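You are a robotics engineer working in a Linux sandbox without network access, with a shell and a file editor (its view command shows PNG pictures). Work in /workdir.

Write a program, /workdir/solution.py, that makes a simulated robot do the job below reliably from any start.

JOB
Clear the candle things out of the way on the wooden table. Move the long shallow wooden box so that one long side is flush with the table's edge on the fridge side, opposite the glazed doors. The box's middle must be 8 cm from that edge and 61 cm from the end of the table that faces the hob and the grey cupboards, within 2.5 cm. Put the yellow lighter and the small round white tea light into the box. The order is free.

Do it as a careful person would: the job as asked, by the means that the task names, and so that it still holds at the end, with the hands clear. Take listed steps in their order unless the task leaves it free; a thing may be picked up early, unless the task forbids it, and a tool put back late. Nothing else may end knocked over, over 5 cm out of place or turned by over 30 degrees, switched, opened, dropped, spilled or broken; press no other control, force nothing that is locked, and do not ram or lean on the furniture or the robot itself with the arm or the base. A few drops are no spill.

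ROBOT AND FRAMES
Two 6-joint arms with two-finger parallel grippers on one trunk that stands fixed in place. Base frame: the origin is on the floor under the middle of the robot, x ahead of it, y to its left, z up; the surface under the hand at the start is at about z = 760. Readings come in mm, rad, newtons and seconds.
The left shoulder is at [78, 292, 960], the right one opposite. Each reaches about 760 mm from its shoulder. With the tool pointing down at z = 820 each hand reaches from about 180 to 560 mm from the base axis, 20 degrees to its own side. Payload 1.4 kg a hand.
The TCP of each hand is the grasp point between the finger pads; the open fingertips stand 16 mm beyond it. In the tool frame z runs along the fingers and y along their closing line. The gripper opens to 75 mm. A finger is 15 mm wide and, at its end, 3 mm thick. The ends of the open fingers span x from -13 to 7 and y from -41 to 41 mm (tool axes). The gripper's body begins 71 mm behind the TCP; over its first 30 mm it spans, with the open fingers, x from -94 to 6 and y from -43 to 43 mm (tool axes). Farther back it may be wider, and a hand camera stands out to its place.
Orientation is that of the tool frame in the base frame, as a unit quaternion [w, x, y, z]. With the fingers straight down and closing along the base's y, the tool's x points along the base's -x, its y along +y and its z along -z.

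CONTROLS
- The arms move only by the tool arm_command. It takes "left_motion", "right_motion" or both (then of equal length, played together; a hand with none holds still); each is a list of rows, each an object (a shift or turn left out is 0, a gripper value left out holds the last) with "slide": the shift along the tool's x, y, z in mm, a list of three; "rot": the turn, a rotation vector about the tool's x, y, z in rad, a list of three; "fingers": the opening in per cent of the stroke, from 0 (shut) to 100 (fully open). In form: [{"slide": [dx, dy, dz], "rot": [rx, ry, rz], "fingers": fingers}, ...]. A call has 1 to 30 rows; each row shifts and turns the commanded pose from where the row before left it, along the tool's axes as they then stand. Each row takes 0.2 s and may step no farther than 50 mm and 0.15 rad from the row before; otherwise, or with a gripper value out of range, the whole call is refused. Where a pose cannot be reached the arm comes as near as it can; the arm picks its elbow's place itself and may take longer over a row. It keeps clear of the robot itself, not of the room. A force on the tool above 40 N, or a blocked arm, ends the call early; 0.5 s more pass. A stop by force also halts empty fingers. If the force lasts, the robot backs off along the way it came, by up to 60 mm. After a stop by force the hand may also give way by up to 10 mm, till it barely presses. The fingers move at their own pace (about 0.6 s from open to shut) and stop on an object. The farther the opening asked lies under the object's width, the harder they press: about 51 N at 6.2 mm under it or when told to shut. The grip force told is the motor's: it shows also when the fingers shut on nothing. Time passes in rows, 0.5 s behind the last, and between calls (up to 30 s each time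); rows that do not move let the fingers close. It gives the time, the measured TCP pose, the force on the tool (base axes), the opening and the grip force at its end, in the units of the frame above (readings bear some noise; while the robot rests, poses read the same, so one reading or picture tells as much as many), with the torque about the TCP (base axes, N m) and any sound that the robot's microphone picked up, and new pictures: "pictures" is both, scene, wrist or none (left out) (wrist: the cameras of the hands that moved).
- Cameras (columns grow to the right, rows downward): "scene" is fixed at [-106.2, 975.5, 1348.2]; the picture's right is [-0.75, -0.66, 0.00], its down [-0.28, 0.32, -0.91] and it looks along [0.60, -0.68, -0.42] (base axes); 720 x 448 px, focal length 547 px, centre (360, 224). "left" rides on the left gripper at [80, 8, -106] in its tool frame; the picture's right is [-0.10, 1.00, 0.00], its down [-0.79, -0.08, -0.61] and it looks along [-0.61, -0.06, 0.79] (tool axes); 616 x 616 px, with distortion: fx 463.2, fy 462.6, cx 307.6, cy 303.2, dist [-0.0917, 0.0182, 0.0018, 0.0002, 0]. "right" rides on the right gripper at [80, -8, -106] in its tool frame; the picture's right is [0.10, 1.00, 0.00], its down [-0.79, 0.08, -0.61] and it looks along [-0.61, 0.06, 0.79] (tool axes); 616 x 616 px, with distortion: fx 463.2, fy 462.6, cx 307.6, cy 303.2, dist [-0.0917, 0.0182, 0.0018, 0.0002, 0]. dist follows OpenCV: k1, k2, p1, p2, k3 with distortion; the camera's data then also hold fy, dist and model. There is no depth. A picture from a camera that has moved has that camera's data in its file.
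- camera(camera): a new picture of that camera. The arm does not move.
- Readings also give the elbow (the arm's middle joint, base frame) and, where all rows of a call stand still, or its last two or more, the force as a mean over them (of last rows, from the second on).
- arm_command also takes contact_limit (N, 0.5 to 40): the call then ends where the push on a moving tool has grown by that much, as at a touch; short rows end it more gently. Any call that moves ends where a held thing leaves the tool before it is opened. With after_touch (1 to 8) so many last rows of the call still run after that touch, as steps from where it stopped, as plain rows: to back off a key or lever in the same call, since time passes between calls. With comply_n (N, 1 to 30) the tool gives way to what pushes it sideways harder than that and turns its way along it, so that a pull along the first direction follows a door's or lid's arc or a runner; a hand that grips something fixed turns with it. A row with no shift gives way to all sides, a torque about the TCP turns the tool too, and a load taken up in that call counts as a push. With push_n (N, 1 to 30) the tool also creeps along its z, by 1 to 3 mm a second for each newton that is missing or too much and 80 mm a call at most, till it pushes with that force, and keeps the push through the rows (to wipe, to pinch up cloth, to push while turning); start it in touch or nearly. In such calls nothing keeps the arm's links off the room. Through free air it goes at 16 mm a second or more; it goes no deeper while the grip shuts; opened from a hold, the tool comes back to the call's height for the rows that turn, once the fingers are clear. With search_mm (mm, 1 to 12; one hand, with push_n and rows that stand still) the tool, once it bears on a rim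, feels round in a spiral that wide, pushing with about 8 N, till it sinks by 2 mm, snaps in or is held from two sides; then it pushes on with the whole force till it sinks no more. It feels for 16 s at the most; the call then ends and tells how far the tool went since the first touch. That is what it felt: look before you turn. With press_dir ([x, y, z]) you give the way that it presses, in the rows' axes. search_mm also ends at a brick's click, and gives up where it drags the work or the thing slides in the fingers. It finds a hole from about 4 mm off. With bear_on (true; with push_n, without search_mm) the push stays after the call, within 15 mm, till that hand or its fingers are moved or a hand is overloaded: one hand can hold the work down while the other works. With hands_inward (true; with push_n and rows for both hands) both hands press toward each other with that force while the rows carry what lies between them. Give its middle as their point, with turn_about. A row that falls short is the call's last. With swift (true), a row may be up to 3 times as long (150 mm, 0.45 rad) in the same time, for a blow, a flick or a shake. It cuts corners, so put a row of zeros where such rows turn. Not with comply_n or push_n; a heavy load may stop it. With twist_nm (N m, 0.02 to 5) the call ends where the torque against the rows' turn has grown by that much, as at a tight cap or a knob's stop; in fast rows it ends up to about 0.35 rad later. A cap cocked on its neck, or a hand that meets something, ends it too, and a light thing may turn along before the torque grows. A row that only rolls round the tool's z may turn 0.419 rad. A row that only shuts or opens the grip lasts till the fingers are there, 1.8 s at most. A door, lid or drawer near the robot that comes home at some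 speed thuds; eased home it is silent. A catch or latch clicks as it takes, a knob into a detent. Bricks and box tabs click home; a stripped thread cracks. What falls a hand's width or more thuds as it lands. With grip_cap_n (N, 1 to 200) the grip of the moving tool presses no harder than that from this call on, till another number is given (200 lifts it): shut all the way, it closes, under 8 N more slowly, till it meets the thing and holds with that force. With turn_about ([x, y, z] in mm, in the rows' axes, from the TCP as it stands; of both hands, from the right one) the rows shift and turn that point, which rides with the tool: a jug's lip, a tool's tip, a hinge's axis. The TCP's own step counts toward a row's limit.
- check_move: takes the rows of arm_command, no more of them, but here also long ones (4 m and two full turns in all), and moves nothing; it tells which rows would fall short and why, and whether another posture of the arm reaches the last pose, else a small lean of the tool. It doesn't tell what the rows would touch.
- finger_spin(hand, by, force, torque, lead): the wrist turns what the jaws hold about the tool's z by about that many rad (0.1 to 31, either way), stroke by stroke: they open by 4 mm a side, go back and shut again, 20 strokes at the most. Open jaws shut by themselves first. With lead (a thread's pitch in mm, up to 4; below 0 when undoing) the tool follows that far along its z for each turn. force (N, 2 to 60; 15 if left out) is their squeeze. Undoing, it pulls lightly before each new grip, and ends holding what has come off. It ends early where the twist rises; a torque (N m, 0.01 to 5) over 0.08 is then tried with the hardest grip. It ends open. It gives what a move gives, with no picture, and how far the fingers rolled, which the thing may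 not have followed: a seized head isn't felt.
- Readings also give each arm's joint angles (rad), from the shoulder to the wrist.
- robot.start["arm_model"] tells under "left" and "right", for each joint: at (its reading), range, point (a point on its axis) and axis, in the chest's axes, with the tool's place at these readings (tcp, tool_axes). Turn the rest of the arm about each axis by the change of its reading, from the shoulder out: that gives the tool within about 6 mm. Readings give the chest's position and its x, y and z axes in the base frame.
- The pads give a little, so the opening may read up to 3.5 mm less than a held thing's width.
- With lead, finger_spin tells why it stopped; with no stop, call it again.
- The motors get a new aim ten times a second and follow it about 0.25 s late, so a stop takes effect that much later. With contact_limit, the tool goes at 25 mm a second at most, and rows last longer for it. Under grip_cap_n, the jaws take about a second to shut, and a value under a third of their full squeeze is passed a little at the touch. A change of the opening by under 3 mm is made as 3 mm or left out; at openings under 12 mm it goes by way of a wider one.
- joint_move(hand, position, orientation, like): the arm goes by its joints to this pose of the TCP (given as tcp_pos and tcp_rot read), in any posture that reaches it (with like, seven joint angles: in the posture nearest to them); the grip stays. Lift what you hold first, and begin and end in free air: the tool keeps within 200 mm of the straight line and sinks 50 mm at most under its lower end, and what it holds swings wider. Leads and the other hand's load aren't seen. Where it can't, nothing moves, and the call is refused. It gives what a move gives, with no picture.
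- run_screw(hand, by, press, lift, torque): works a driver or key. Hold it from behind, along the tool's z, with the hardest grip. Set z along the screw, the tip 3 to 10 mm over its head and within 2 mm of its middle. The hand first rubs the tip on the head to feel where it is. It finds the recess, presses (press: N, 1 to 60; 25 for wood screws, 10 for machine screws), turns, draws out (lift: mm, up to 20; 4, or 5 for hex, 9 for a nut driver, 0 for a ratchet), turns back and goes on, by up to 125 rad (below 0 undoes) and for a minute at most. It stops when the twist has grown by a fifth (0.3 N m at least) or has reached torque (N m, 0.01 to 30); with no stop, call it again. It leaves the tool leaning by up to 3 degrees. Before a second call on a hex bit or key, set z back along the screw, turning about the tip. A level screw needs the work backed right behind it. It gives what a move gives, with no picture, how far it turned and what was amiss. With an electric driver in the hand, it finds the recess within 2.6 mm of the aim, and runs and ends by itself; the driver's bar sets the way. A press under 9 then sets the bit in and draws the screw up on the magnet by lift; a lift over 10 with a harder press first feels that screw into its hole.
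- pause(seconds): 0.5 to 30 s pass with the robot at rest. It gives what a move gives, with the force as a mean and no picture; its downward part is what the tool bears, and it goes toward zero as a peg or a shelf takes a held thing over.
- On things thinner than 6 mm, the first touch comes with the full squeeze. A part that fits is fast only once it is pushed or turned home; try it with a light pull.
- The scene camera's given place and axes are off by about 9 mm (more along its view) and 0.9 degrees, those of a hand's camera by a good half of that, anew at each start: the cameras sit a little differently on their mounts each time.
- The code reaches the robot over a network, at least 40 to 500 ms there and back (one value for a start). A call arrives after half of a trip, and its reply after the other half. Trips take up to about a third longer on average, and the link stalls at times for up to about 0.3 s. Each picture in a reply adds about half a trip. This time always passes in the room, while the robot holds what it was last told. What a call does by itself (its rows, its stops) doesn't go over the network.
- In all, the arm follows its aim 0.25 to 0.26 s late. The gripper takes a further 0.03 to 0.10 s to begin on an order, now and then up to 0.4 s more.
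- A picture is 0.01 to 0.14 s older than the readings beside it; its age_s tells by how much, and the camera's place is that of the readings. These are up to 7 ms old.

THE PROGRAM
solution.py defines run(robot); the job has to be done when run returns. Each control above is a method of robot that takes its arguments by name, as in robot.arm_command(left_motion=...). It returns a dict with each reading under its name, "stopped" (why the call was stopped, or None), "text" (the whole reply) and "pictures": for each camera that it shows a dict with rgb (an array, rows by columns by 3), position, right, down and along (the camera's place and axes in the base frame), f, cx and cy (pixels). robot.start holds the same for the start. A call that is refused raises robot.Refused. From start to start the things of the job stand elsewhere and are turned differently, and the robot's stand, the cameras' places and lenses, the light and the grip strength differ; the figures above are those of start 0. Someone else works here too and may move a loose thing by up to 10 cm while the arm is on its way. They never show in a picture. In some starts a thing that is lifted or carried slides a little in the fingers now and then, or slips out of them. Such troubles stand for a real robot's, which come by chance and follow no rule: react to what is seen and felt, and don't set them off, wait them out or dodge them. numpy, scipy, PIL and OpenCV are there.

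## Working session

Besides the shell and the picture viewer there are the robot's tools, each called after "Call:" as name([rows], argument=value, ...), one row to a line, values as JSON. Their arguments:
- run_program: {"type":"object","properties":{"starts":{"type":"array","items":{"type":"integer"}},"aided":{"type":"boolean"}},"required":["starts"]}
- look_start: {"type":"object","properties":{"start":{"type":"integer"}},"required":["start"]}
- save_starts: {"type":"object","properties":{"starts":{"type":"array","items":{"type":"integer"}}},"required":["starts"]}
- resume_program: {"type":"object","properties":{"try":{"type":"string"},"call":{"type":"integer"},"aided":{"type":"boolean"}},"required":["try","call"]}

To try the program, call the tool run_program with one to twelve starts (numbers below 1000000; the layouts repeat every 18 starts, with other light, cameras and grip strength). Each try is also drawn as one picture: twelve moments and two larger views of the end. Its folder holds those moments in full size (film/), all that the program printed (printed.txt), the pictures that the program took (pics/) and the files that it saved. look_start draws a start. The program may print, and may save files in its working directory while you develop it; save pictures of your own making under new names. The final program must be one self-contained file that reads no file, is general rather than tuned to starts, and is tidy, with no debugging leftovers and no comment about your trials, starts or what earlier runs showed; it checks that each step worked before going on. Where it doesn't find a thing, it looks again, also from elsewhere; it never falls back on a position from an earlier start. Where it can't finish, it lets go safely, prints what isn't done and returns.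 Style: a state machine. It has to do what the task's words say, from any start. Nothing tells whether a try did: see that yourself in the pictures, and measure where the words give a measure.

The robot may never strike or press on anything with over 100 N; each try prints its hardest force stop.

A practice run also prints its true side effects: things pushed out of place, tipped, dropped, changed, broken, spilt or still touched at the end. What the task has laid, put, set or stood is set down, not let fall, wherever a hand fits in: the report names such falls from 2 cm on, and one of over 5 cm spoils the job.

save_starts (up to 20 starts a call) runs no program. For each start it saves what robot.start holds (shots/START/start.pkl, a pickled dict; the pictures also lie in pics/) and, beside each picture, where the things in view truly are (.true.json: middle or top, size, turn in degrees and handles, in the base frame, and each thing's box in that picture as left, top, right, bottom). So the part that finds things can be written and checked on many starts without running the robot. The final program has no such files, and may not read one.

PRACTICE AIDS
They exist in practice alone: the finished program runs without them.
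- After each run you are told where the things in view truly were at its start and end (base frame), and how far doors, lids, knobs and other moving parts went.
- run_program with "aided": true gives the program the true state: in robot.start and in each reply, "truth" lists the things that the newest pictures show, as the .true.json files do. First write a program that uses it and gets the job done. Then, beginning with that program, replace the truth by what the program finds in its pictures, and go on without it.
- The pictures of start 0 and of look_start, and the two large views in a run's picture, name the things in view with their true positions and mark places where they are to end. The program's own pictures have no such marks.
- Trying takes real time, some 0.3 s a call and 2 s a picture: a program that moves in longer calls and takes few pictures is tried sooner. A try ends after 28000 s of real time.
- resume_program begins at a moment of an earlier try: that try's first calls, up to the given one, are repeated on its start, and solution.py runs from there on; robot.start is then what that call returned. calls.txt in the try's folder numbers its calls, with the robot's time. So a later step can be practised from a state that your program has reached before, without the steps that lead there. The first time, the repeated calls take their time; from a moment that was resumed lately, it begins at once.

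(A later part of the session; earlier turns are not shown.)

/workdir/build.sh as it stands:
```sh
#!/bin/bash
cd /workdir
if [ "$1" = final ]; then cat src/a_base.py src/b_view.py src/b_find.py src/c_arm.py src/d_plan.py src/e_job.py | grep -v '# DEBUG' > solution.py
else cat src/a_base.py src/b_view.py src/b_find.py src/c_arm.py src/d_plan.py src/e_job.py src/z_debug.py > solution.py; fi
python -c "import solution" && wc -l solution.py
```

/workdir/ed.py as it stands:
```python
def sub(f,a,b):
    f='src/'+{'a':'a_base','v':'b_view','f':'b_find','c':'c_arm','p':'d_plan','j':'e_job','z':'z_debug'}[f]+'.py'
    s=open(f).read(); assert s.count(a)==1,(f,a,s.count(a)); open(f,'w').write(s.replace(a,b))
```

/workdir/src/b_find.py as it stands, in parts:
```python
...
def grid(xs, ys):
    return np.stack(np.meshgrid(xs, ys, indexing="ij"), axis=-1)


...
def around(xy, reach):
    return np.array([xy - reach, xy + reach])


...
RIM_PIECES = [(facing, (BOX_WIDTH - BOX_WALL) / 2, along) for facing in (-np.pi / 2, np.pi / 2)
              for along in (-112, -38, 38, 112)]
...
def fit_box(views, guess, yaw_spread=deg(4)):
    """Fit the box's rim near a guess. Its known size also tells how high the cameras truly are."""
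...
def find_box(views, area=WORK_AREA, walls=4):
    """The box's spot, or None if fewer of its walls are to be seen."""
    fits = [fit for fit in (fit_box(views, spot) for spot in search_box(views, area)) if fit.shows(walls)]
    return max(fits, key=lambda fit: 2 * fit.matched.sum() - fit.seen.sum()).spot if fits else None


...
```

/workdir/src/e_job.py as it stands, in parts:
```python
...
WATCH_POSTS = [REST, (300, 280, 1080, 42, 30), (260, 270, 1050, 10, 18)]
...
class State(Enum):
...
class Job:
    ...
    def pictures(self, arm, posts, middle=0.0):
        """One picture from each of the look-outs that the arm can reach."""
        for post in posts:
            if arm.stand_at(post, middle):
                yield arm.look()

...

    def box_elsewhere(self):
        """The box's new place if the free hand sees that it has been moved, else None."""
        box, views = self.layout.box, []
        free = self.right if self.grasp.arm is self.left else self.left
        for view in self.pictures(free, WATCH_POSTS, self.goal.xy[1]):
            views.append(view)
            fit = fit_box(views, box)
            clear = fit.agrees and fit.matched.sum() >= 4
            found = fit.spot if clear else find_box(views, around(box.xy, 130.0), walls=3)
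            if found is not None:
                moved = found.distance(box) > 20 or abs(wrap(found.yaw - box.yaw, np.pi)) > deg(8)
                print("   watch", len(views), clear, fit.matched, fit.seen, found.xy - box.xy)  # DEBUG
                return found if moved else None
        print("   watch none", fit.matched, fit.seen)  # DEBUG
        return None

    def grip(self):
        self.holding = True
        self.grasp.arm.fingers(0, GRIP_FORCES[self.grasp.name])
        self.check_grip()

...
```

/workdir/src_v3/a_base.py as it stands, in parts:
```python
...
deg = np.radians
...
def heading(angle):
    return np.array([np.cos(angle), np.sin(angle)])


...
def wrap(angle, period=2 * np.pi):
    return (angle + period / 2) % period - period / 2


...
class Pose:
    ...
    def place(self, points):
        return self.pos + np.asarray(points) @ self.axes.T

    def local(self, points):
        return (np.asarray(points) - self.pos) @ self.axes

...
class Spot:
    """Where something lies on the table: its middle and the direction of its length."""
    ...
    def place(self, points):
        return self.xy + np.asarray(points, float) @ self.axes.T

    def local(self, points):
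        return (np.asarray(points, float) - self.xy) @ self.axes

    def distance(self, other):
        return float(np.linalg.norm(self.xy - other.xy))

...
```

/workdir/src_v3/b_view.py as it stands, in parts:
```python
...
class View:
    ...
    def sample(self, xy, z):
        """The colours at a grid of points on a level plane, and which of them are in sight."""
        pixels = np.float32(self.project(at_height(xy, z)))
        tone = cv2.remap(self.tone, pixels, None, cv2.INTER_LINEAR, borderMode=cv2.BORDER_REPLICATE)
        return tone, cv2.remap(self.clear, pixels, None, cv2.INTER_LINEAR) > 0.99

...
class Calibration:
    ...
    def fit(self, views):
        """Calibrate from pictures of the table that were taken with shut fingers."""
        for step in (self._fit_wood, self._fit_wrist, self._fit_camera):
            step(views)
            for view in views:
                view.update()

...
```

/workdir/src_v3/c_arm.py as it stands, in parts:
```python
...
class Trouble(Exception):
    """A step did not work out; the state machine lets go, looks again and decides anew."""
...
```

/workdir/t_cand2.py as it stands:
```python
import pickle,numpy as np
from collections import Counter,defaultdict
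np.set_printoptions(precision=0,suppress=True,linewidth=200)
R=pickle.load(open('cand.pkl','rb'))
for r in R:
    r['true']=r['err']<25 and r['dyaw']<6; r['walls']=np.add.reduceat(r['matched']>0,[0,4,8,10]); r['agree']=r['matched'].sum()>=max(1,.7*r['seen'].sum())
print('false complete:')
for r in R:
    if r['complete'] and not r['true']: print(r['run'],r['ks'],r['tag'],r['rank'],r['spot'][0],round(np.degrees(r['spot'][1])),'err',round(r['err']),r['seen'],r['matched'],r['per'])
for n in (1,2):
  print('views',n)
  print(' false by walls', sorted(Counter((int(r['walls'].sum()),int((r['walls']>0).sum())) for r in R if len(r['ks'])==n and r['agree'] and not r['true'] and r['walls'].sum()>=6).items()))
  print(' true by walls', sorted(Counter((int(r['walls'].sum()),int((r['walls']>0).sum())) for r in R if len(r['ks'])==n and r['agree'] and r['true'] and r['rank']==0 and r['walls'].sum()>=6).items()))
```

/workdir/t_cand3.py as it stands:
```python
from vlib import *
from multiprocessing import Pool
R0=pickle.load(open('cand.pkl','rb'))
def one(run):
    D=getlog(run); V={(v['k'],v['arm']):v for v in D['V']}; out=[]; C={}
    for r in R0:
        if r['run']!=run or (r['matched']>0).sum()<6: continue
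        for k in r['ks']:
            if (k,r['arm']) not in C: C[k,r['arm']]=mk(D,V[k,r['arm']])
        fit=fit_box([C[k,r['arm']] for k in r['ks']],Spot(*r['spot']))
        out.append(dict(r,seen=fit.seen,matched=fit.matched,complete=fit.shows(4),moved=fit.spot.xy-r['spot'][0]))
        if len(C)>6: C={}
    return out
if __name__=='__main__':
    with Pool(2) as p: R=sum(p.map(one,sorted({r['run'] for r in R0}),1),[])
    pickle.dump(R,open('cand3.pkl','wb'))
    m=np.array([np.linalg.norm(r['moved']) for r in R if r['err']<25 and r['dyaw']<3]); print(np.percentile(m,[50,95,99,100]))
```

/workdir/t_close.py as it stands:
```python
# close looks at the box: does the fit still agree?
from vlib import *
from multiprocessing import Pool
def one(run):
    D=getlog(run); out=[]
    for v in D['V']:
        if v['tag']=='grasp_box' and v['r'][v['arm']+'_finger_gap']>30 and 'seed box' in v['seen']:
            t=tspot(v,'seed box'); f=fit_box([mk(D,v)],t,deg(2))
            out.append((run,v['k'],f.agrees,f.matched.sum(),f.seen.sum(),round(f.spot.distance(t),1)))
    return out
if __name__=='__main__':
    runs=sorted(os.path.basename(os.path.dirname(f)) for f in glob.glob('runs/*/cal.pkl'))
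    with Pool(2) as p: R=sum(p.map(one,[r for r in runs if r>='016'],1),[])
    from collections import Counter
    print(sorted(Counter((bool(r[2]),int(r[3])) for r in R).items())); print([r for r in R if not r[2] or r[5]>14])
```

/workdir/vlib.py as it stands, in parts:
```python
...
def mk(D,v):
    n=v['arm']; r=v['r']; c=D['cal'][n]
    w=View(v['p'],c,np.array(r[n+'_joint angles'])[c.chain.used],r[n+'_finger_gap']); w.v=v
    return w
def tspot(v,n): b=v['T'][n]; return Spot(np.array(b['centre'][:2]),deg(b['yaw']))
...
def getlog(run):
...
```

View /workdir/x.png

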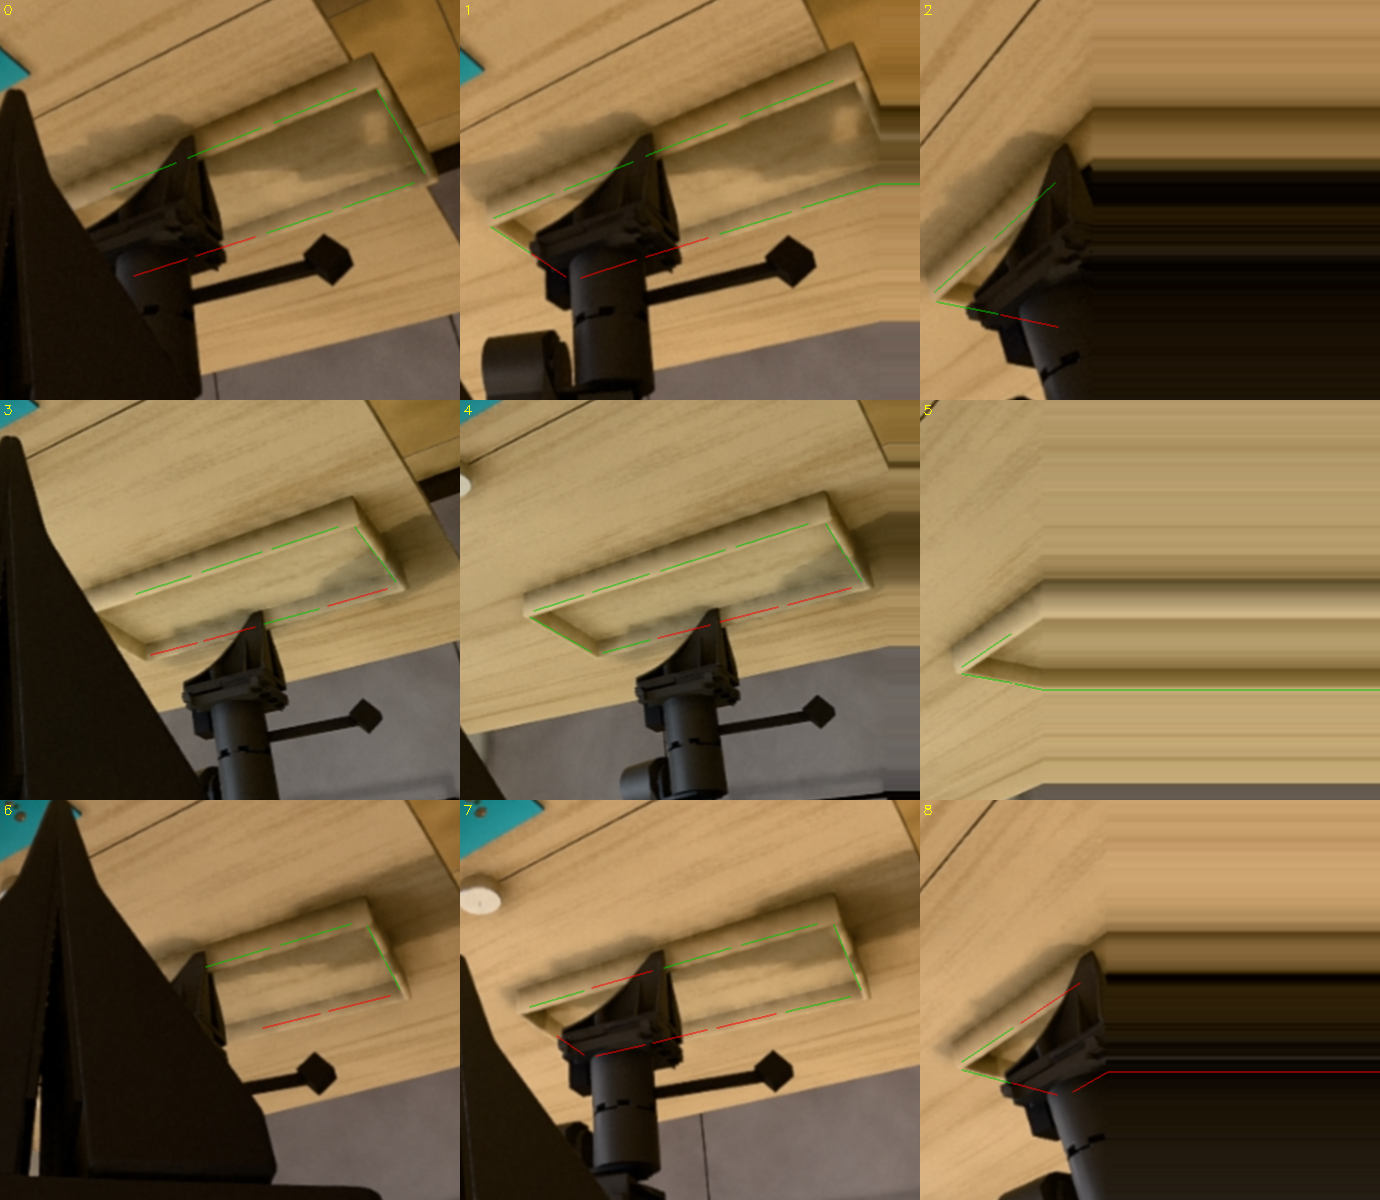

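```bash
cd /workdir && python3 - <<'E'
from ed import sub
sub('f','''            whole = valid[10:-10].all(axis=0)
''','''            red, green, blue = tone[len(offsets) // 2].T
            whole = valid[10:-10].all(axis=0) & ((green > -0.9) | (blue < red + 0.2))  # the other hand is black
''')
sub('f','''    def shows(self, walls):''','''    @property
    def score(self):
        return 2 * self.matched.sum() - self.seen.sum()

    def shows(self, walls):''')
sub('f','''key=lambda fit: 2 * fit.matched.sum() - fit.seen.sum()).spot''','''key=lambda fit: fit.score).spot''')
E
cat > t_len.py <<'E'
from vlib import *
from multiprocessing import Pool
def one(run):
    D=getlog(run); out=[]; G=[]; last=None
    for v in D['V']:
        if v['tag']=='grasp_box' and v['r'][v['arm']+'_finger_gap']<3:
            if last is None or v['k']-last>3: G.append([])
            G[-1].append(v); last=v['k']
    for g in G:
        for n in range(1,len(g)+1):
            ws=[mk(D,v) for v in g[:n]]; t=tspot(g[n-1],'seed box')
            fs=[fit_box(ws,Spot(t.place([a+7,0]),t.yaw),deg(1)) for a in range(-120,121,20)]
            out.append((run,g[0]['k'],n,g[0]['arm'],t.xy,[(t.local(f.spot.xy),f.score,f.matched,f.seen,f.agrees) for f in fs]))
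    return out
if __name__=='__main__':
    runs=sorted(os.path.basename(os.path.dirname(f)) for f in glob.glob('runs/*/cal.pkl'))
    with Pool(2) as p: R=sum(p.map(one,[r for r in runs if r>='016'],1),[])
    from collections import Counter
    c=Counter()
    for run,k,n,arm,xy,fs in R:
        good=[f for f in fs if abs(f[0][0])<13]; bad=[f for f in fs if abs(f[0][0])>20 and f[2][8:].sum()>=2]
        g=max(good,key=lambda f:f[1]); b=max(bad,key=lambda f:f[1]) if bad else None
        m=g[1]-b[1] if b else 99; c[n,int(m),bool(g[4])]+=1
        if m<=1 or not g[4] or g[2][8:].sum()<2: print(run,k,n,arm,xy,'true',g[1],g[2],g[3],'other',b and (b[0],b[1],b[2],b[3]))
    print(sorted(c.items()))
E
OMP_NUM_THREADS=1 python3 t_len.py | cut -c1-260
```

```text
021_start10061 37 1 right [509. 265.] true 4 [1 0 0 0 0 0 0 1 0 0 1 1] [1 0 0 0 0 0 0 1 0 0 1 1] other (array([-97.9,  -0.4]), np.int64(4), array([0, 1, 1, 0, 0, 1, 1, 0, 0, 0, 1, 1]), array([1, 1, 1, 0, 0, 1, 1, 1, 0, 0, 1, 1]))
021_start50 37 1 right [391. 260.] true 4 [1 1 0 0 0 1 1 1 0 0 0 0] [1 1 1 0 0 1 1 1 0 0 0 0] other (array([22.2, -0.7]), np.int64(4), array([1, 1, 0, 0, 0, 0, 1, 1, 0, 0, 1, 1]), array([1, 1, 1, 0, 0, 1, 1, 1, 0, 0, 1, 1]))
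023_start64 151 1 right [334.  96.] true -1 [0 0 0 1 1 0 1 0 1 1 0 0] [1 1 1 1 1 0 1 1 1 1 1 1] other (array([141.8,   2.7]), np.int64(1), array([0, 1, 1, 0, 0, 0, 1, 0, 0, 1, 1, 0]), array([1, 1, 1, 0, 1, 1, 1, 0, 0, 1, 1, 1]))
023_start64 151 2 right [334.  96.] true 4 [0 0 1 2 2 1 2 1 1 2 0 0] [1 1 2 2 2 1 2 2 1 2 2 2] other (array([141.5,   6.4]), np.int64(3), array([0, 2, 1, 0, 0, 0, 2, 1, 0, 1, 2, 0]), array([1, 2, 1, 0, 1, 2, 2, 1, 0, 1, 2, 2]))
023_start64 151 3 right [334.  96.] true 6 [0 0 1 3 3 2 2 1 2 3 0 0] [1 1 3 3 3 2 3 3 2 3 2 2] other (array([-24. ,   7.3]), np.int64(5), array([0, 0, 0, 3, 2, 2, 1, 1, 3, 3, 0, 0]), array([1, 1, 1, 3, 2, 2, 3, 2, 3, 3, 2, 2]))
025_start104 38 1 right [391. 260.] true 4 [1 1 0 0 0 1 1 1 0 0 0 0] [1 1 1 0 0 1 1 1 0 0 0 0] other (array([22.9, -1.5]), np.int64(6), array([1, 1, 1, 0, 0, 0, 1, 1, 0, 0, 1, 1]), array([1, 1, 1, 0, 0, 1, 1, 1, 0, 0, 1, 1]))
026_start104 38 1 right [391. 259.] true 4 [1 1 0 0 0 1 1 1 0 0 0 0] [1 1 1 0 0 1 1 1 0 0 0 0] other (array([22.2, -1.5]), np.int64(4), array([1, 1, 0, 0, 0, 0, 1, 1, 0, 0, 1, 1]), array([1, 1, 1, 0, 0, 1, 1, 1, 0, 0, 1, 1]))
026_start158 37 1 right [391. 260.] true 5 [1 1 1 0 0 0 1 1 0 0 1 1] [1 1 1 0 1 1 1 1 0 0 1 1] other (array([21.5, -1. ]), np.int64(6), array([1, 1, 1, 0, 0, 0, 1, 1, 0, 0, 1, 1]), array([1, 1, 1, 0, 0, 1, 1, 1, 0, 0, 1, 1]))
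026_start158 37 2 right [391. 260.] true 7 [2 2 1 1 0 0 2 2 1 0 1 1] [2 2 2 1 2 2 2 2 1 1 1 1] other (array([22.1, -2.8]), np.int64(11), array([2, 2, 2, 1, 0, 0, 2, 2, 0, 1, 1, 2]), array([2, 2, 2, 1, 1, 2, 2, 2, 1, 1, 1, 2]))
026_start158 37 3 right [391. 259.] true 9 [2 2 2 2 0 0 2 2 2 0 1 1] [2 2 3 2 2 2 2 2 2 2 1 1] other (array([22. , -2.5]), np.int64(11), array([2, 2, 3, 2, 0, 0, 2, 2, 1, 1, 1, 2]), array([2, 3, 3, 2, 2, 2, 2, 2, 2, 2, 1, 2]))
026_start176 38 1 right [391. 258.] true 4 [1 1 0 0 0 0 1 1 0 0 1 1] [1 1 1 0 0 1 1 1 0 0 1 1] other (array([20.3,  0.1]), np.int64(6), array([1, 1, 1, 0, 0, 0, 1, 1, 0, 0, 1, 1]), array([1, 1, 1, 0, 0, 1, 1, 1, 0, 0, 1, 1]))
026_start68 41 1 right [391. 260.] true 4 [1 1 0 0 0 1 1 1 0 0 0 0] [1 1 1 0 0 1 1 1 0 0 0 0] other None
027_start181 39 1 right [438. 183.] true 2 [1 1 0 0 0 0 0 0 0 0 1 1] [1 1 0 0 0 0 1 1 0 0 1 1] other None
027_start181 39 2 right [438. 183.] true 5 [2 2 1 1 0 0 1 0 0 0 2 2] [2 2 1 1 1 1 2 2 0 1 2 2] other (array([34.4, -5.2]), np.int64(1), array([2, 1, 1, 1, 0, 0, 1, 0, 0, 0, 2, 0]), array([2, 2, 1, 1, 0, 1, 2, 2, 0, 0, 2, 2]))
027_start181 39 3 right [438. 183.] true 7 [2 3 2 2 0 0 1 0 1 0 2 2] [2 3 2 2 2 1 2 2 1 2 2 2] other (array([33.3, -3.6]), np.int64(3), array([2, 1, 2, 2, 0, 0, 2, 0, 0, 1, 2, 0]), array([2, 3, 2, 2, 1, 1, 2, 2, 1, 1, 2, 2]))
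027_start183 56 1 right [498. 145.] true 5 [1 0 0 0 0 0 1 1 0 0 1 1] [1 0 0 0 0 0 1 1 0 0 1 1] other (array([-96.3,  -6.5]), np.int64(4), array([0, 1, 1, 0, 0, 1, 1, 0, 0, 0, 1, 1]), array([1, 1, 1, 0, 0, 1, 1, 1, 0, 0, 1, 1]))
027_start186 39 1 right [364. 186.] true 3 [1 1 0 0 0 0 1 1 0 0 1 1] [1 1 1 0 1 1 1 1 0 0 1 1] other (array([27.5, -5.5]), np.int64(6), array([1, 1, 1, 0, 0, 0, 1, 1, 0, 0, 1, 1]), array([1, 1, 1, 0, 0, 1, 1, 1, 0, 0, 1, 1]))
027_start186 39 2 right [364. 186.] true 6 [2 2 0 1 0 0 2 1 1 1 1 1] [2 2 2 1 2 2 2 1 1 1 1 1] other None
027_start186 39 3 right [364. 186.] true 8 [2 2 0 2 0 0 2 1 2 1 1 1] [2 2 2 2 2 2 2 1 2 1 1 1] other (array([26.5, -7. ]), np.int64(7), array([2, 2, 3, 2, 0, 0, 2, 1, 0, 1, 1, 0]), array([2, 2, 3, 2, 1, 2, 2, 2, 2, 2, 1, 0]))
027_start187 77 1 right [508. 370.] true 2 [1 1 0 0 0 0 0 0 0 0 1 1] [1 1 0 0 0 0 1 1 0 0 1 1] other None
027_start187 77 2 right [508. 370.] true 4 [2 2 1 1 0 0 0 0 0 0 2 2] [2 2 1 1 1 1 2 2 0 0 2 2] other (array([-32.4,  -2.8]), np.int64(-2), array([1, 2, 1, 1, 0, 0, 0, 0, 0, 0, 2, 0]), array([2, 2, 1, 1, 1, 1, 2, 2, 1, 1, 2, 0]))
027_start187 77 3 right [508. 370.] true 7 [2 2 1 2 0 0 0 0 1 1 2 2] [2 2 1 2 1 1 2 2 1 1 2 2] other (array([-32.4,  -3. ]), np.int64(-2), array([1, 2, 1, 2, 0, 0, 0, 0, 0, 0, 2, 0]), array([2, 2, 1, 2, 1, 1, 2, 2, 2, 1, 2, 0]))
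027_start187 112 2 right [508. 369.] true 5 [1 1 1 2 0 0 0 0 1 1 1 1] [1 1 1 2 1 1 1 1 1 1 1 1] other None
027_start187 145 1 right [508. 368.] true 2 [1 1 0 0 0 0 0 0 0 0 1 1] [1 1 0 0 0 0 1 1 0 0 1 1] other None
027_start187 145 2 right [508. 368.] true 4 [2 2 1 1 0 0 0 0 0 0 2 2] [2 2 1 1 1 1 2 2 0 0 2 2] other (array([86.9, -2.9]), np.int64(2), array([2, 1, 1, 0, 0, 1, 0, 0, 0, 0, 2, 0]), array([2, 1, 1, 0, 0, 1, 1, 2, 0, 0, 2, 2]))
027_start187 145 3 right [508. 368.] true 7 [2 2 1 2 0 0 0 0 1 1 2 2] [2 2 1 2 1 1 2 2 1 1 2 2] other (array([86.9, -3.1]), np.int64(0), array([2, 2, 2, 0, 0, 1, 0, 0, 0, 0, 2, 0]), array([2, 2, 2, 1, 1, 1, 1, 2, 1, 1, 2, 2]))
027_start188 35 1 right [443. 183.] true 3 [1 1 0 0 0 0 0 1 0 0 1 1] [1 1 0 0 0 1 1 1 0 0 1 1] other (array([-33.7,  -5.8]), np.int64(6), array([1, 1, 1, 0, 0, 0, 1, 1, 0, 0, 1, 1]), array([1, 1, 1, 0, 0, 1, 1, 1, 0, 0, 1, 1]))
027_start190 75 1 right [459. 385.] true 3 [1 1 1 0 0 0 1 0 0 0 1 1] [1 1 1 0 1 1 1 1 0 0 1 1] other (array([-70.6,   2.6]), np.int64(1), array([0, 1, 1, 1, 0, 0, 0, 1, 0, 0, 1, 1]), array([1, 1, 1, 1, 1, 1, 1, 1, 0, 1, 1, 1]))
027_start190 75 2 right [459. 385.] true 7 [2 2 2 1 1 0 1 0 1 0 2 2] [2 2 2 1 2 2 2 2 1 1 2 2] other (array([-70.6,   2.1]), np.int64(-3), array([0, 2, 2, 2, 0, 0, 0, 1, 0, 0, 1, 1]), array([2, 2, 2, 2, 2, 2, 2, 2, 1, 2, 1, 1]))
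027_start190 75 3 right [459. 385.] true 6 [2 2 2 2 1 0 0 0 1 1 2 2] [2 2 2 2 2 2 2 2 2 2 2 2] other (array([-70.6,   2.1]), np.int64(-3), array([0, 2, 2, 2, 0, 0, 0, 1, 0, 0, 1, 1]), array([2, 2, 2, 2, 2, 2, 2, 2, 1, 2, 1, 1]))
027_start192 79 1 right [483. 336.] true 2 [1 1 0 0 0 0 0 0 0 0 1 1] [1 1 0 0 0 0 1 1 0 0 1 1] other None
027_start192 79 2 right [483. 336.] true 3 [2 2 0 1 0 0 0 1 0 0 2 2] [2 2 1 1 1 1 2 2 0 1 2 2] other None
027_start192 79 3 right [483. 336.] true 2 [2 2 0 2 0 0 0 1 1 0 2 2] [2 2 2 2 2 1 2 2 1 2 2 2] other None
[((1, -3, False), 1), ((1, -3, True), 1), ((1, -2, False), 1), ((1, -2, True), 2), ((1, -1, True), 1), ((1, 0, True), 3), ((1, 1, True), 1), ((1, 2, False), 1), ((1, 2, True), 7), ((1, 3, True), 6), ((1, 4, True), 3), ((1, 5, True), 1), ((1, 7, True), 1), ((1,
```

```bash
cd /workdir && cat > t_hand.py <<'E'
from vlib import *
np.set_printoptions(precision=2)
for run,k in (('026_start158',37),('026_start158',39),('027_start192',81),('027_start186',39),('027_start190',77)):
    D=getlog(run); v=[v for v in D['V'] if v['k']==k][0]; w=mk(D,v); t=fit_box([w],tspot(v,'seed box')).spot
    print(run,k)
    for i,(facing,dist,along) in enumerate(RIM_PIECES):
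        wall=Spot(t.xy,t.yaw+facing); tone,seen=w.sample(wall.place(grid(np.array([dist]),along+np.arange(-32.,33,2))),790)
        r,g,b=tone[0].T
        if seen.any() and g.min()<-0.7: print('  ',i,np.percentile(g,[0,50,100]),np.percentile((b-r)[g<-0.7],[0,50,100]))
E
python3 t_hand.py
```

```text
026_start158 37
   1 [-1.71 -0.2  -0.12] [-0.84 -0.49 -0.42]
   2 [-1.82 -0.3  -0.15] [-0.71 -0.44 -0.23]
   4 [-2.64 -2.06 -1.6 ] [-0.57 -0.42  0.12]
   5 [-2.64 -0.19 -0.1 ] [-0.7  -0.33 -0.19]
026_start158 39
   1 [-1.62 -0.16 -0.09] [-0.96 -0.62 -0.46]
   2 [-1.71 -0.21 -0.05] [-0.67 -0.45 -0.29]
   4 [-2.35 -1.8  -1.16] [-0.59 -0.34  0.4 ]
   5 [-2.65 -1.66 -0.03] [-0.73 -0.45 -0.21]
   9 [-2.89 -1.97 -0.38] [0.01 0.36 0.5 ]
027_start192 81
   1 [-1.21 -0.15 -0.04] [-0.67 -0.47 -0.39]
   2 [-1.57 -0.05 -0.02] [-0.35 -0.14 -0.1 ]
   4 [-2.1  -1.79 -0.98] [-0.23  0.04  0.56]
   5 [-2.81 -1.37  0.03] [-0.55 -0.33 -0.05]
   8 [-0.84 -0.65 -0.24] [-0.71 -0.64 -0.49]
   9 [-2.01 -1.65 -0.27] [-0.48  0.04  0.34]
027_start186 39
   1 [-1.57 -0.01  0.08] [-1.   -0.77 -0.53]
   2 [-1.96 -0.47 -0.1 ] [-0.82 -0.49 -0.28]
   3 [-1.9  -0.06  0.01] [-0.8  -0.66 -0.46]
   4 [-2.42 -1.66 -0.86] [-0.62 -0.32  0.47]
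   5 [-2.34 -2.05  0.15] [-0.86 -0.58 -0.25]
027_start190 77
   5 [-1.34 -0.15 -0.01] [-0.14 -0.09 -0.05]
   6 [-0.81  0.    0.04] [-0.36 -0.36 -0.36]
```

```bash
cd /workdir && python3 - <<'E'
from ed import sub
sub('f','''            red, green, blue = tone[len(offsets) // 2].T
            whole = valid[10:-10].all(axis=0) & ((green > -0.9) | (blue < red + 0.2))  # the other hand is black
''','''            whole = valid[10:-10].all(axis=0) & (tone[len(offsets) // 2, :, 1] > -1.2)  # the other hand is black
''')
sub('f','''    @property
    def score(self):
        return 2 * self.matched.sum() - self.seen.sum()

''','')
sub('f','''key=lambda fit: fit.score).spot''','''key=lambda fit: 2 * fit.matched.sum() - fit.seen.sum()).spot''')
sub('j','''        if self.box_elsewhere() is not None:
''','''        found = self.box_elsewhere()
        if found is not None and abs(self.layout.box.local(found.xy)[0]) > 30:
''')
E
export OMP_NUM_THREADS=1; python3 t_cand3.py; sed 's/cand.pkl/cand3.pkl/' t_cand2.py | python3 -; python3 t_close.py
cat > t_watch.py <<'E'
# the free hand's check, with the box believed at its true place and at places up to 100 mm off
from vlib import *
from multiprocessing import Pool
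def check(ws,box):
    for n in range(1,len(ws)+1):
        views=ws[:n]; fit=fit_box(views,box); clear=fit.agrees and fit.matched.sum()>=4
        found=fit.spot if clear else find_box(views,around(box.xy,130.0),walls=3)
        if found is not None: return found
def one(run):
    D=getlog(run); out=[]; G=[]; last=None; rng=np.random.default_rng(len(D['V']))
    for v in D['V']:
        if v['tag'] in('grasp_box','watch_box') and v['r'][v['arm']+'_finger_gap']<3:
            if last is None or v['k']-last>3: G.append([])
            G[-1].append(v); last=v['k']
    for g in G:
        ws=[mk(D,v) for v in g]; t=tspot(g[-1],'seed box')
        if g[0]['tag']=='grasp_box': ds=[(0,0),(rng.uniform(45,100),0),(-rng.uniform(45,100),0)]
        else: ds=[(0,0),tuple(rng.uniform(45,100)*heading(rng.uniform(0,7)))]
        for d in ds:
            b=Spot(t.place(d),t.yaw); f=check(ws,b)
            res='none' if f is None else 'right' if f.distance(t)<20 else 'old' if f.distance(b)<20 else 'wrong'
            out.append((g[0]['tag'],d!=(0,0),res,len(g),run,g[0]['k'],t.xy.round(),np.round(d),f and t.local(f.xy).round()))
    return out
if __name__=='__main__':
    runs=sorted(os.path.basename(os.path.dirname(f)) for f in glob.glob('runs/*/cal.pkl'))
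    with Pool(2) as p: R=sum(p.map(one,[r for r in runs if r>='020'],1),[])
    from collections import Counter
    for k,n in sorted(Counter(r[:3] for r in R).items()): print(k,n)
    for r in R:
        if r[2] in('old','wrong') : print(*r)
E
python3 t_watch.py
```

```text
[0.3 1.3 3.  6.9]
false complete:
019_start50 [14, 16] survey 3 [391. 274.] 170 err 14 [2 1 1 1 1 1 2 1 1 1 2 2] [2 0 1 0 1 1 1 1 1 1 1 2] [np.int64(3), np.int64(8)]
views 1
 false by walls [((6, 2), 4), ((6, 3), 16), ((7, 3), 14), ((8, 3), 6), ((8, 4), 1)]
 true by walls [((6, 2), 8), ((6, 3), 33), ((7, 3), 76), ((8, 2), 3), ((8, 3), 63), ((8, 4), 31), ((9, 3), 26), ((9, 4), 67), ((10, 3), 11), ((10, 4), 94), ((11, 4), 131), ((12, 4), 260)]
views 2
 false by walls [((6, 3), 8), ((7, 3), 2), ((10, 4), 1)]
 true by walls [((6, 2), 15), ((6, 3), 5), ((7, 3), 50), ((8, 3), 23), ((8, 4), 6), ((9, 3), 2), ((9, 4), 37), ((10, 3), 42), ((10, 4), 29), ((11, 4), 77), ((12, 4), 294)]
[((True, 2), 4), ((True, 3), 54), ((True, 4), 67), ((True, 5), 44), ((True, 6), 101), ((True, 7), 14)]
[('027_start183', 91, np.True_, np.int64(6), np.int64(6), 15.2)]
('grasp_box', False, 'none') 1
('grasp_box', False, 'right') 75
('grasp_box', False, 'wrong') 2
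('grasp_box', True, 'none') 76
('grasp_box', True, 'old') 31
('grasp_box', True, 'right') 44
('grasp_box', True, 'wrong') 5
('watch_box', False, 'right') 109
('watch_box', True, 'none') 3
('watch_box', True, 'old') 11
('watch_box', True, 'right') 94
('watch_box', True, 'wrong') 1
watch_box True old 1 020_start11062 149 [332. 109.] [85. 19.] [83.  3.]
watch_box True wrong 1 020_start2053 145 [331.  49.] [-44. -19.] [-42.   3.]
watch_box True old 1 020_start3054 87 [331.  97.] [-60.  19.] [-60.   6.]
watch_box True old 1 020_start7058 90 [333.  55.] [-60.  19.] [-55.   3.]
grasp_box True old 1 021_start4055 41 [485. 236.] [-94.   0.] [-91.  -5.]
watch_box True old 1 021_start4055 161 [332.  13.] [85. 19.] [84.  7.]
watch_box True old 1 021_start41 262 [332.  11.] [-16. -46.] [ -2. -41.]
grasp_box True old 1 021_start47 39 [479. 142.] [-69.   0.] [-71.  -3.]
grasp_box True old 1 021_start50 37 [391. 260.] [-70.   0.] [-70.  -1.]
watch_box True old 1 021_start50 156 [326.  95.] [50.  0.] [50. -7.]
grasp_box True old 1 022_start41 40 [485. 237.] [-93.   0.] [-91.  -4.]
grasp_box True old 1 022_start50 65 [399. 186.] [-81.   0.] [-81.  -3.]
watch_box True old 1 022_start50 221 [328. 104.] [-63.  -1.] [-63.  -4.]
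grasp_box True old 1 022_start60 37 [364. 188.] [48.  0.] [48. -5.]
grasp_box True old 1 022_start61 39 [476. 322.] [-75.   0.] [-73.  -3.]
grasp_box True old 1 022_start62 40 [388. 187.] [-59.   0.] [-59.  -5.]
grasp_box True old 1 022_start62 68 [388. 186.] [-98.   0.] [-98.  -5.]
grasp_box True old 1 022_start63 37 [377. 175.] [45.  0.] [45. -3.]
grasp_box True old 1 022_start63 37 [377. 175.] [-93.   0.] [-93.  -3.]
grasp_box True old 1 023_start47 40 [479. 142.] [-83.   0.] [-71.  -4.]
watch_box True old 1 023_start64 198 [332. 222.] [ 57. -52.] [ 45. -47.]
grasp_box True old 1 023_start65 36 [479. 142.] [-75.   0.] [-75.  -4.]
grasp_box True old 1 023_start66 70 [404. 295.] [52.  0.] [50.  3.]
grasp_box True old 1 023_start66 70 [404. 295.] [-62.   0.] [-62.   4.]
grasp_box True old 1 023_start67 38 [407. 211.] [-70.   0.] [-70.  -2.]
grasp_box True old 1 023_start68 41 [391. 259.] [-62.   0.] [-62.  -1.]
grasp_box True old 1 023_start68 101 [325.  38.] [59.  0.] [64. -6.]
grasp_box True old 1 025_start104 38 [391. 260.] [-69.   0.] [-69.  -2.]
grasp_box True old 1 026_start104 38 [391. 259.] [-69.   0.] [-69.  -2.]
grasp_box True old 1 026_start122 37 [391. 259.] [-45.   0.] [-45.   2.]
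grasp_box True old 1 026_start140 38 [391. 259.] [-58.   0.] [-58.   1.]
grasp_box True old 3 026_start158 37 [391. 259.] [-62.   0.] [-62.  -1.]
grasp_box True old 1 026_start176 38 [391. 258.] [-69.   0.] [-69.  -1.]
watch_box True old 1 026_start62 161 [329.  50.] [ 86. -18.] [80. -5.]
grasp_box True old 1 026_start68 41 [391. 260.] [-45.   0.] [-45.  -3.]
grasp_box True old 1 027_start180 51 [401. 142.] [-69.   0.] [-69.  -3.]
grasp_box True old 1 027_start182 37 [377. 166.] [58.  0.] [58.  1.]
grasp_box True old 1 027_start182 37 [377. 166.] [-69.   0.] [-69.   1.]
grasp_box True old 1 027_start183 56 [498. 145.] [-93.   0.] [-96.  -6.]
watch_box True old 1 027_start184 204 [332.  55.] [ 74. -12.] [78.  5.]
grasp_box True wrong 3 027_start186 39 [364. 186.] [72.  0.] [  44. -169.]
grasp_box True old 3 027_start186 39 [364. 186.] [-59.   0.] [-59.  -6.]
watch_box True old 1 027_start186 210 [331.  14.] [-67. -17.] [-72.  -1.]
grasp_box False wrong 3 027_start187 77 [508. 370.] [0 0] [  1. -33.]
grasp_box True wrong 3 027_start187 77 [508. 370.] [57.  0.] [  1. -33.]
grasp_box True wrong 3 027_start187 77 [508. 370.] [-58.   0.] [  1. -32.]
grasp_box False wrong 3 027_start187 145 [508. 368.] [0 0] [  1. -33.]
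grasp_box True wrong 3 027_start187 145 [508. 368.] [-97.   0.] [  1. -33.]
grasp_box True wrong 2 027_start187 176 [507. 365.] [-72.   0.] [  3. -33.]
grasp_box True old 1 027_start194 65 [403. 206.] [-69.   0.] [-69.  -0.]
```

```bash
cd /workdir && sed -i 's/clear=fit.agrees and fit.matched.sum()>=4/clear=fit.agrees and fit.matched.sum()>=4 and fit.matched[8:].sum()>=max(2,0.7*fit.seen[8:].sum())/' t_watch.py && OMP_NUM_THREADS=1 python3 t_watch.py
```

```text
('grasp_box', False, 'none') 1
('grasp_box', False, 'right') 75
('grasp_box', False, 'wrong') 2
('grasp_box', True, 'none') 91
('grasp_box', True, 'old') 4
('grasp_box', True, 'right') 55
('grasp_box', True, 'wrong') 6
('watch_box', False, 'right') 109
('watch_box', True, 'none') 3
('watch_box', True, 'old') 1
('watch_box', True, 'right') 105
watch_box True old 1 021_start41 262 [332.  11.] [-16. -46.] [ -2. -41.]
grasp_box True old 1 021_start47 39 [479. 142.] [-69.   0.] [-71.  -3.]
grasp_box True old 1 023_start47 40 [479. 142.] [-83.   0.] [-71.  -4.]
grasp_box True old 1 023_start65 36 [479. 142.] [-75.   0.] [-75.  -4.]
grasp_box True old 1 027_start183 56 [498. 145.] [-93.   0.] [-96.  -6.]
grasp_box True wrong 3 027_start186 39 [364. 186.] [72.  0.] [  44. -169.]
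grasp_box True wrong 3 027_start186 39 [364. 186.] [-59.   0.] [  44. -169.]
grasp_box False wrong 3 027_start187 77 [508. 370.] [0 0] [  1. -33.]
grasp_box True wrong 3 027_start187 77 [508. 370.] [57.  0.] [  1. -33.]
grasp_box True wrong 3 027_start187 77 [508. 370.] [-58.   0.] [  1. -32.]
grasp_box False wrong 3 027_start187 145 [508. 368.] [0 0] [  1. -33.]
grasp_box True wrong 3 027_start187 145 [508. 368.] [-97.   0.] [  1. -33.]
grasp_box True wrong 2 027_start187 176 [507. 365.] [-72.   0.] [  3. -33.]
```

```bash
cd /workdir && python3 - <<'E'
from ed import sub
sub('f','''    def shows(self, walls):''','''    @property
    def confirms(self):
        """Whether the box is plainly still here, along its length as well as across."""
        return self.agrees and self.matched.sum() >= 4 and self.matched[8:].sum() >= max(2, 0.7 * self.seen[8:].sum())

    def shows(self, walls):''')
sub('j','''        found = self.box_elsewhere()
        if found is not None and abs(self.layout.box.local(found.xy)[0]) > 30:
''','''        found = self.sight_box()
        if found is None and self.setbacks == 0:
            raise Trouble("the free hand cannot make out the box's ends")
        if found is not None and abs(self.layout.box.local(found.xy)[0]) > 30:
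''')
sub('j','''        found = self.box_elsewhere()
        if found is None:
            return State.SET_DOWN
''','''        box, found = self.layout.box, self.sight_box()
        if found is None or (found.distance(box) < 20 and abs(wrap(found.yaw - box.yaw, np.pi)) < deg(8)):
            return State.SET_DOWN
''')
s=open('src/e_job.py').read()
a=s.index('    def box_elsewhere(self):'); b=s.index('    def grip(self):')
s=s[:a]+'''    def sight_box(self):
        """The box as the free hand's pictures show it, or None."""
        box, views = self.layout.box, []
        free = self.right if self.grasp.arm is self.left else self.left
        for view in self.pictures(free, WATCH_POSTS, self.goal.xy[1]):
            views.append(view)
            fit = fit_box(views, box)
            found = fit.spot if fit.confirms else find_box(views, around(box.xy, 130.0), walls=3)
            if found is not None:
                print("   watch", len(views), fit.confirms, fit.matched, fit.seen, found.xy - box.xy)  # DEBUG
                return found
        print("   watch none", fit.matched, fit.seen)  # DEBUG
        return None

'''+s[b:]
open('src/e_job.py','w').write(s)
E
./build.sh; awk 'length>120' src/[a-e]*.py
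```

```text
1397 solution.py
```

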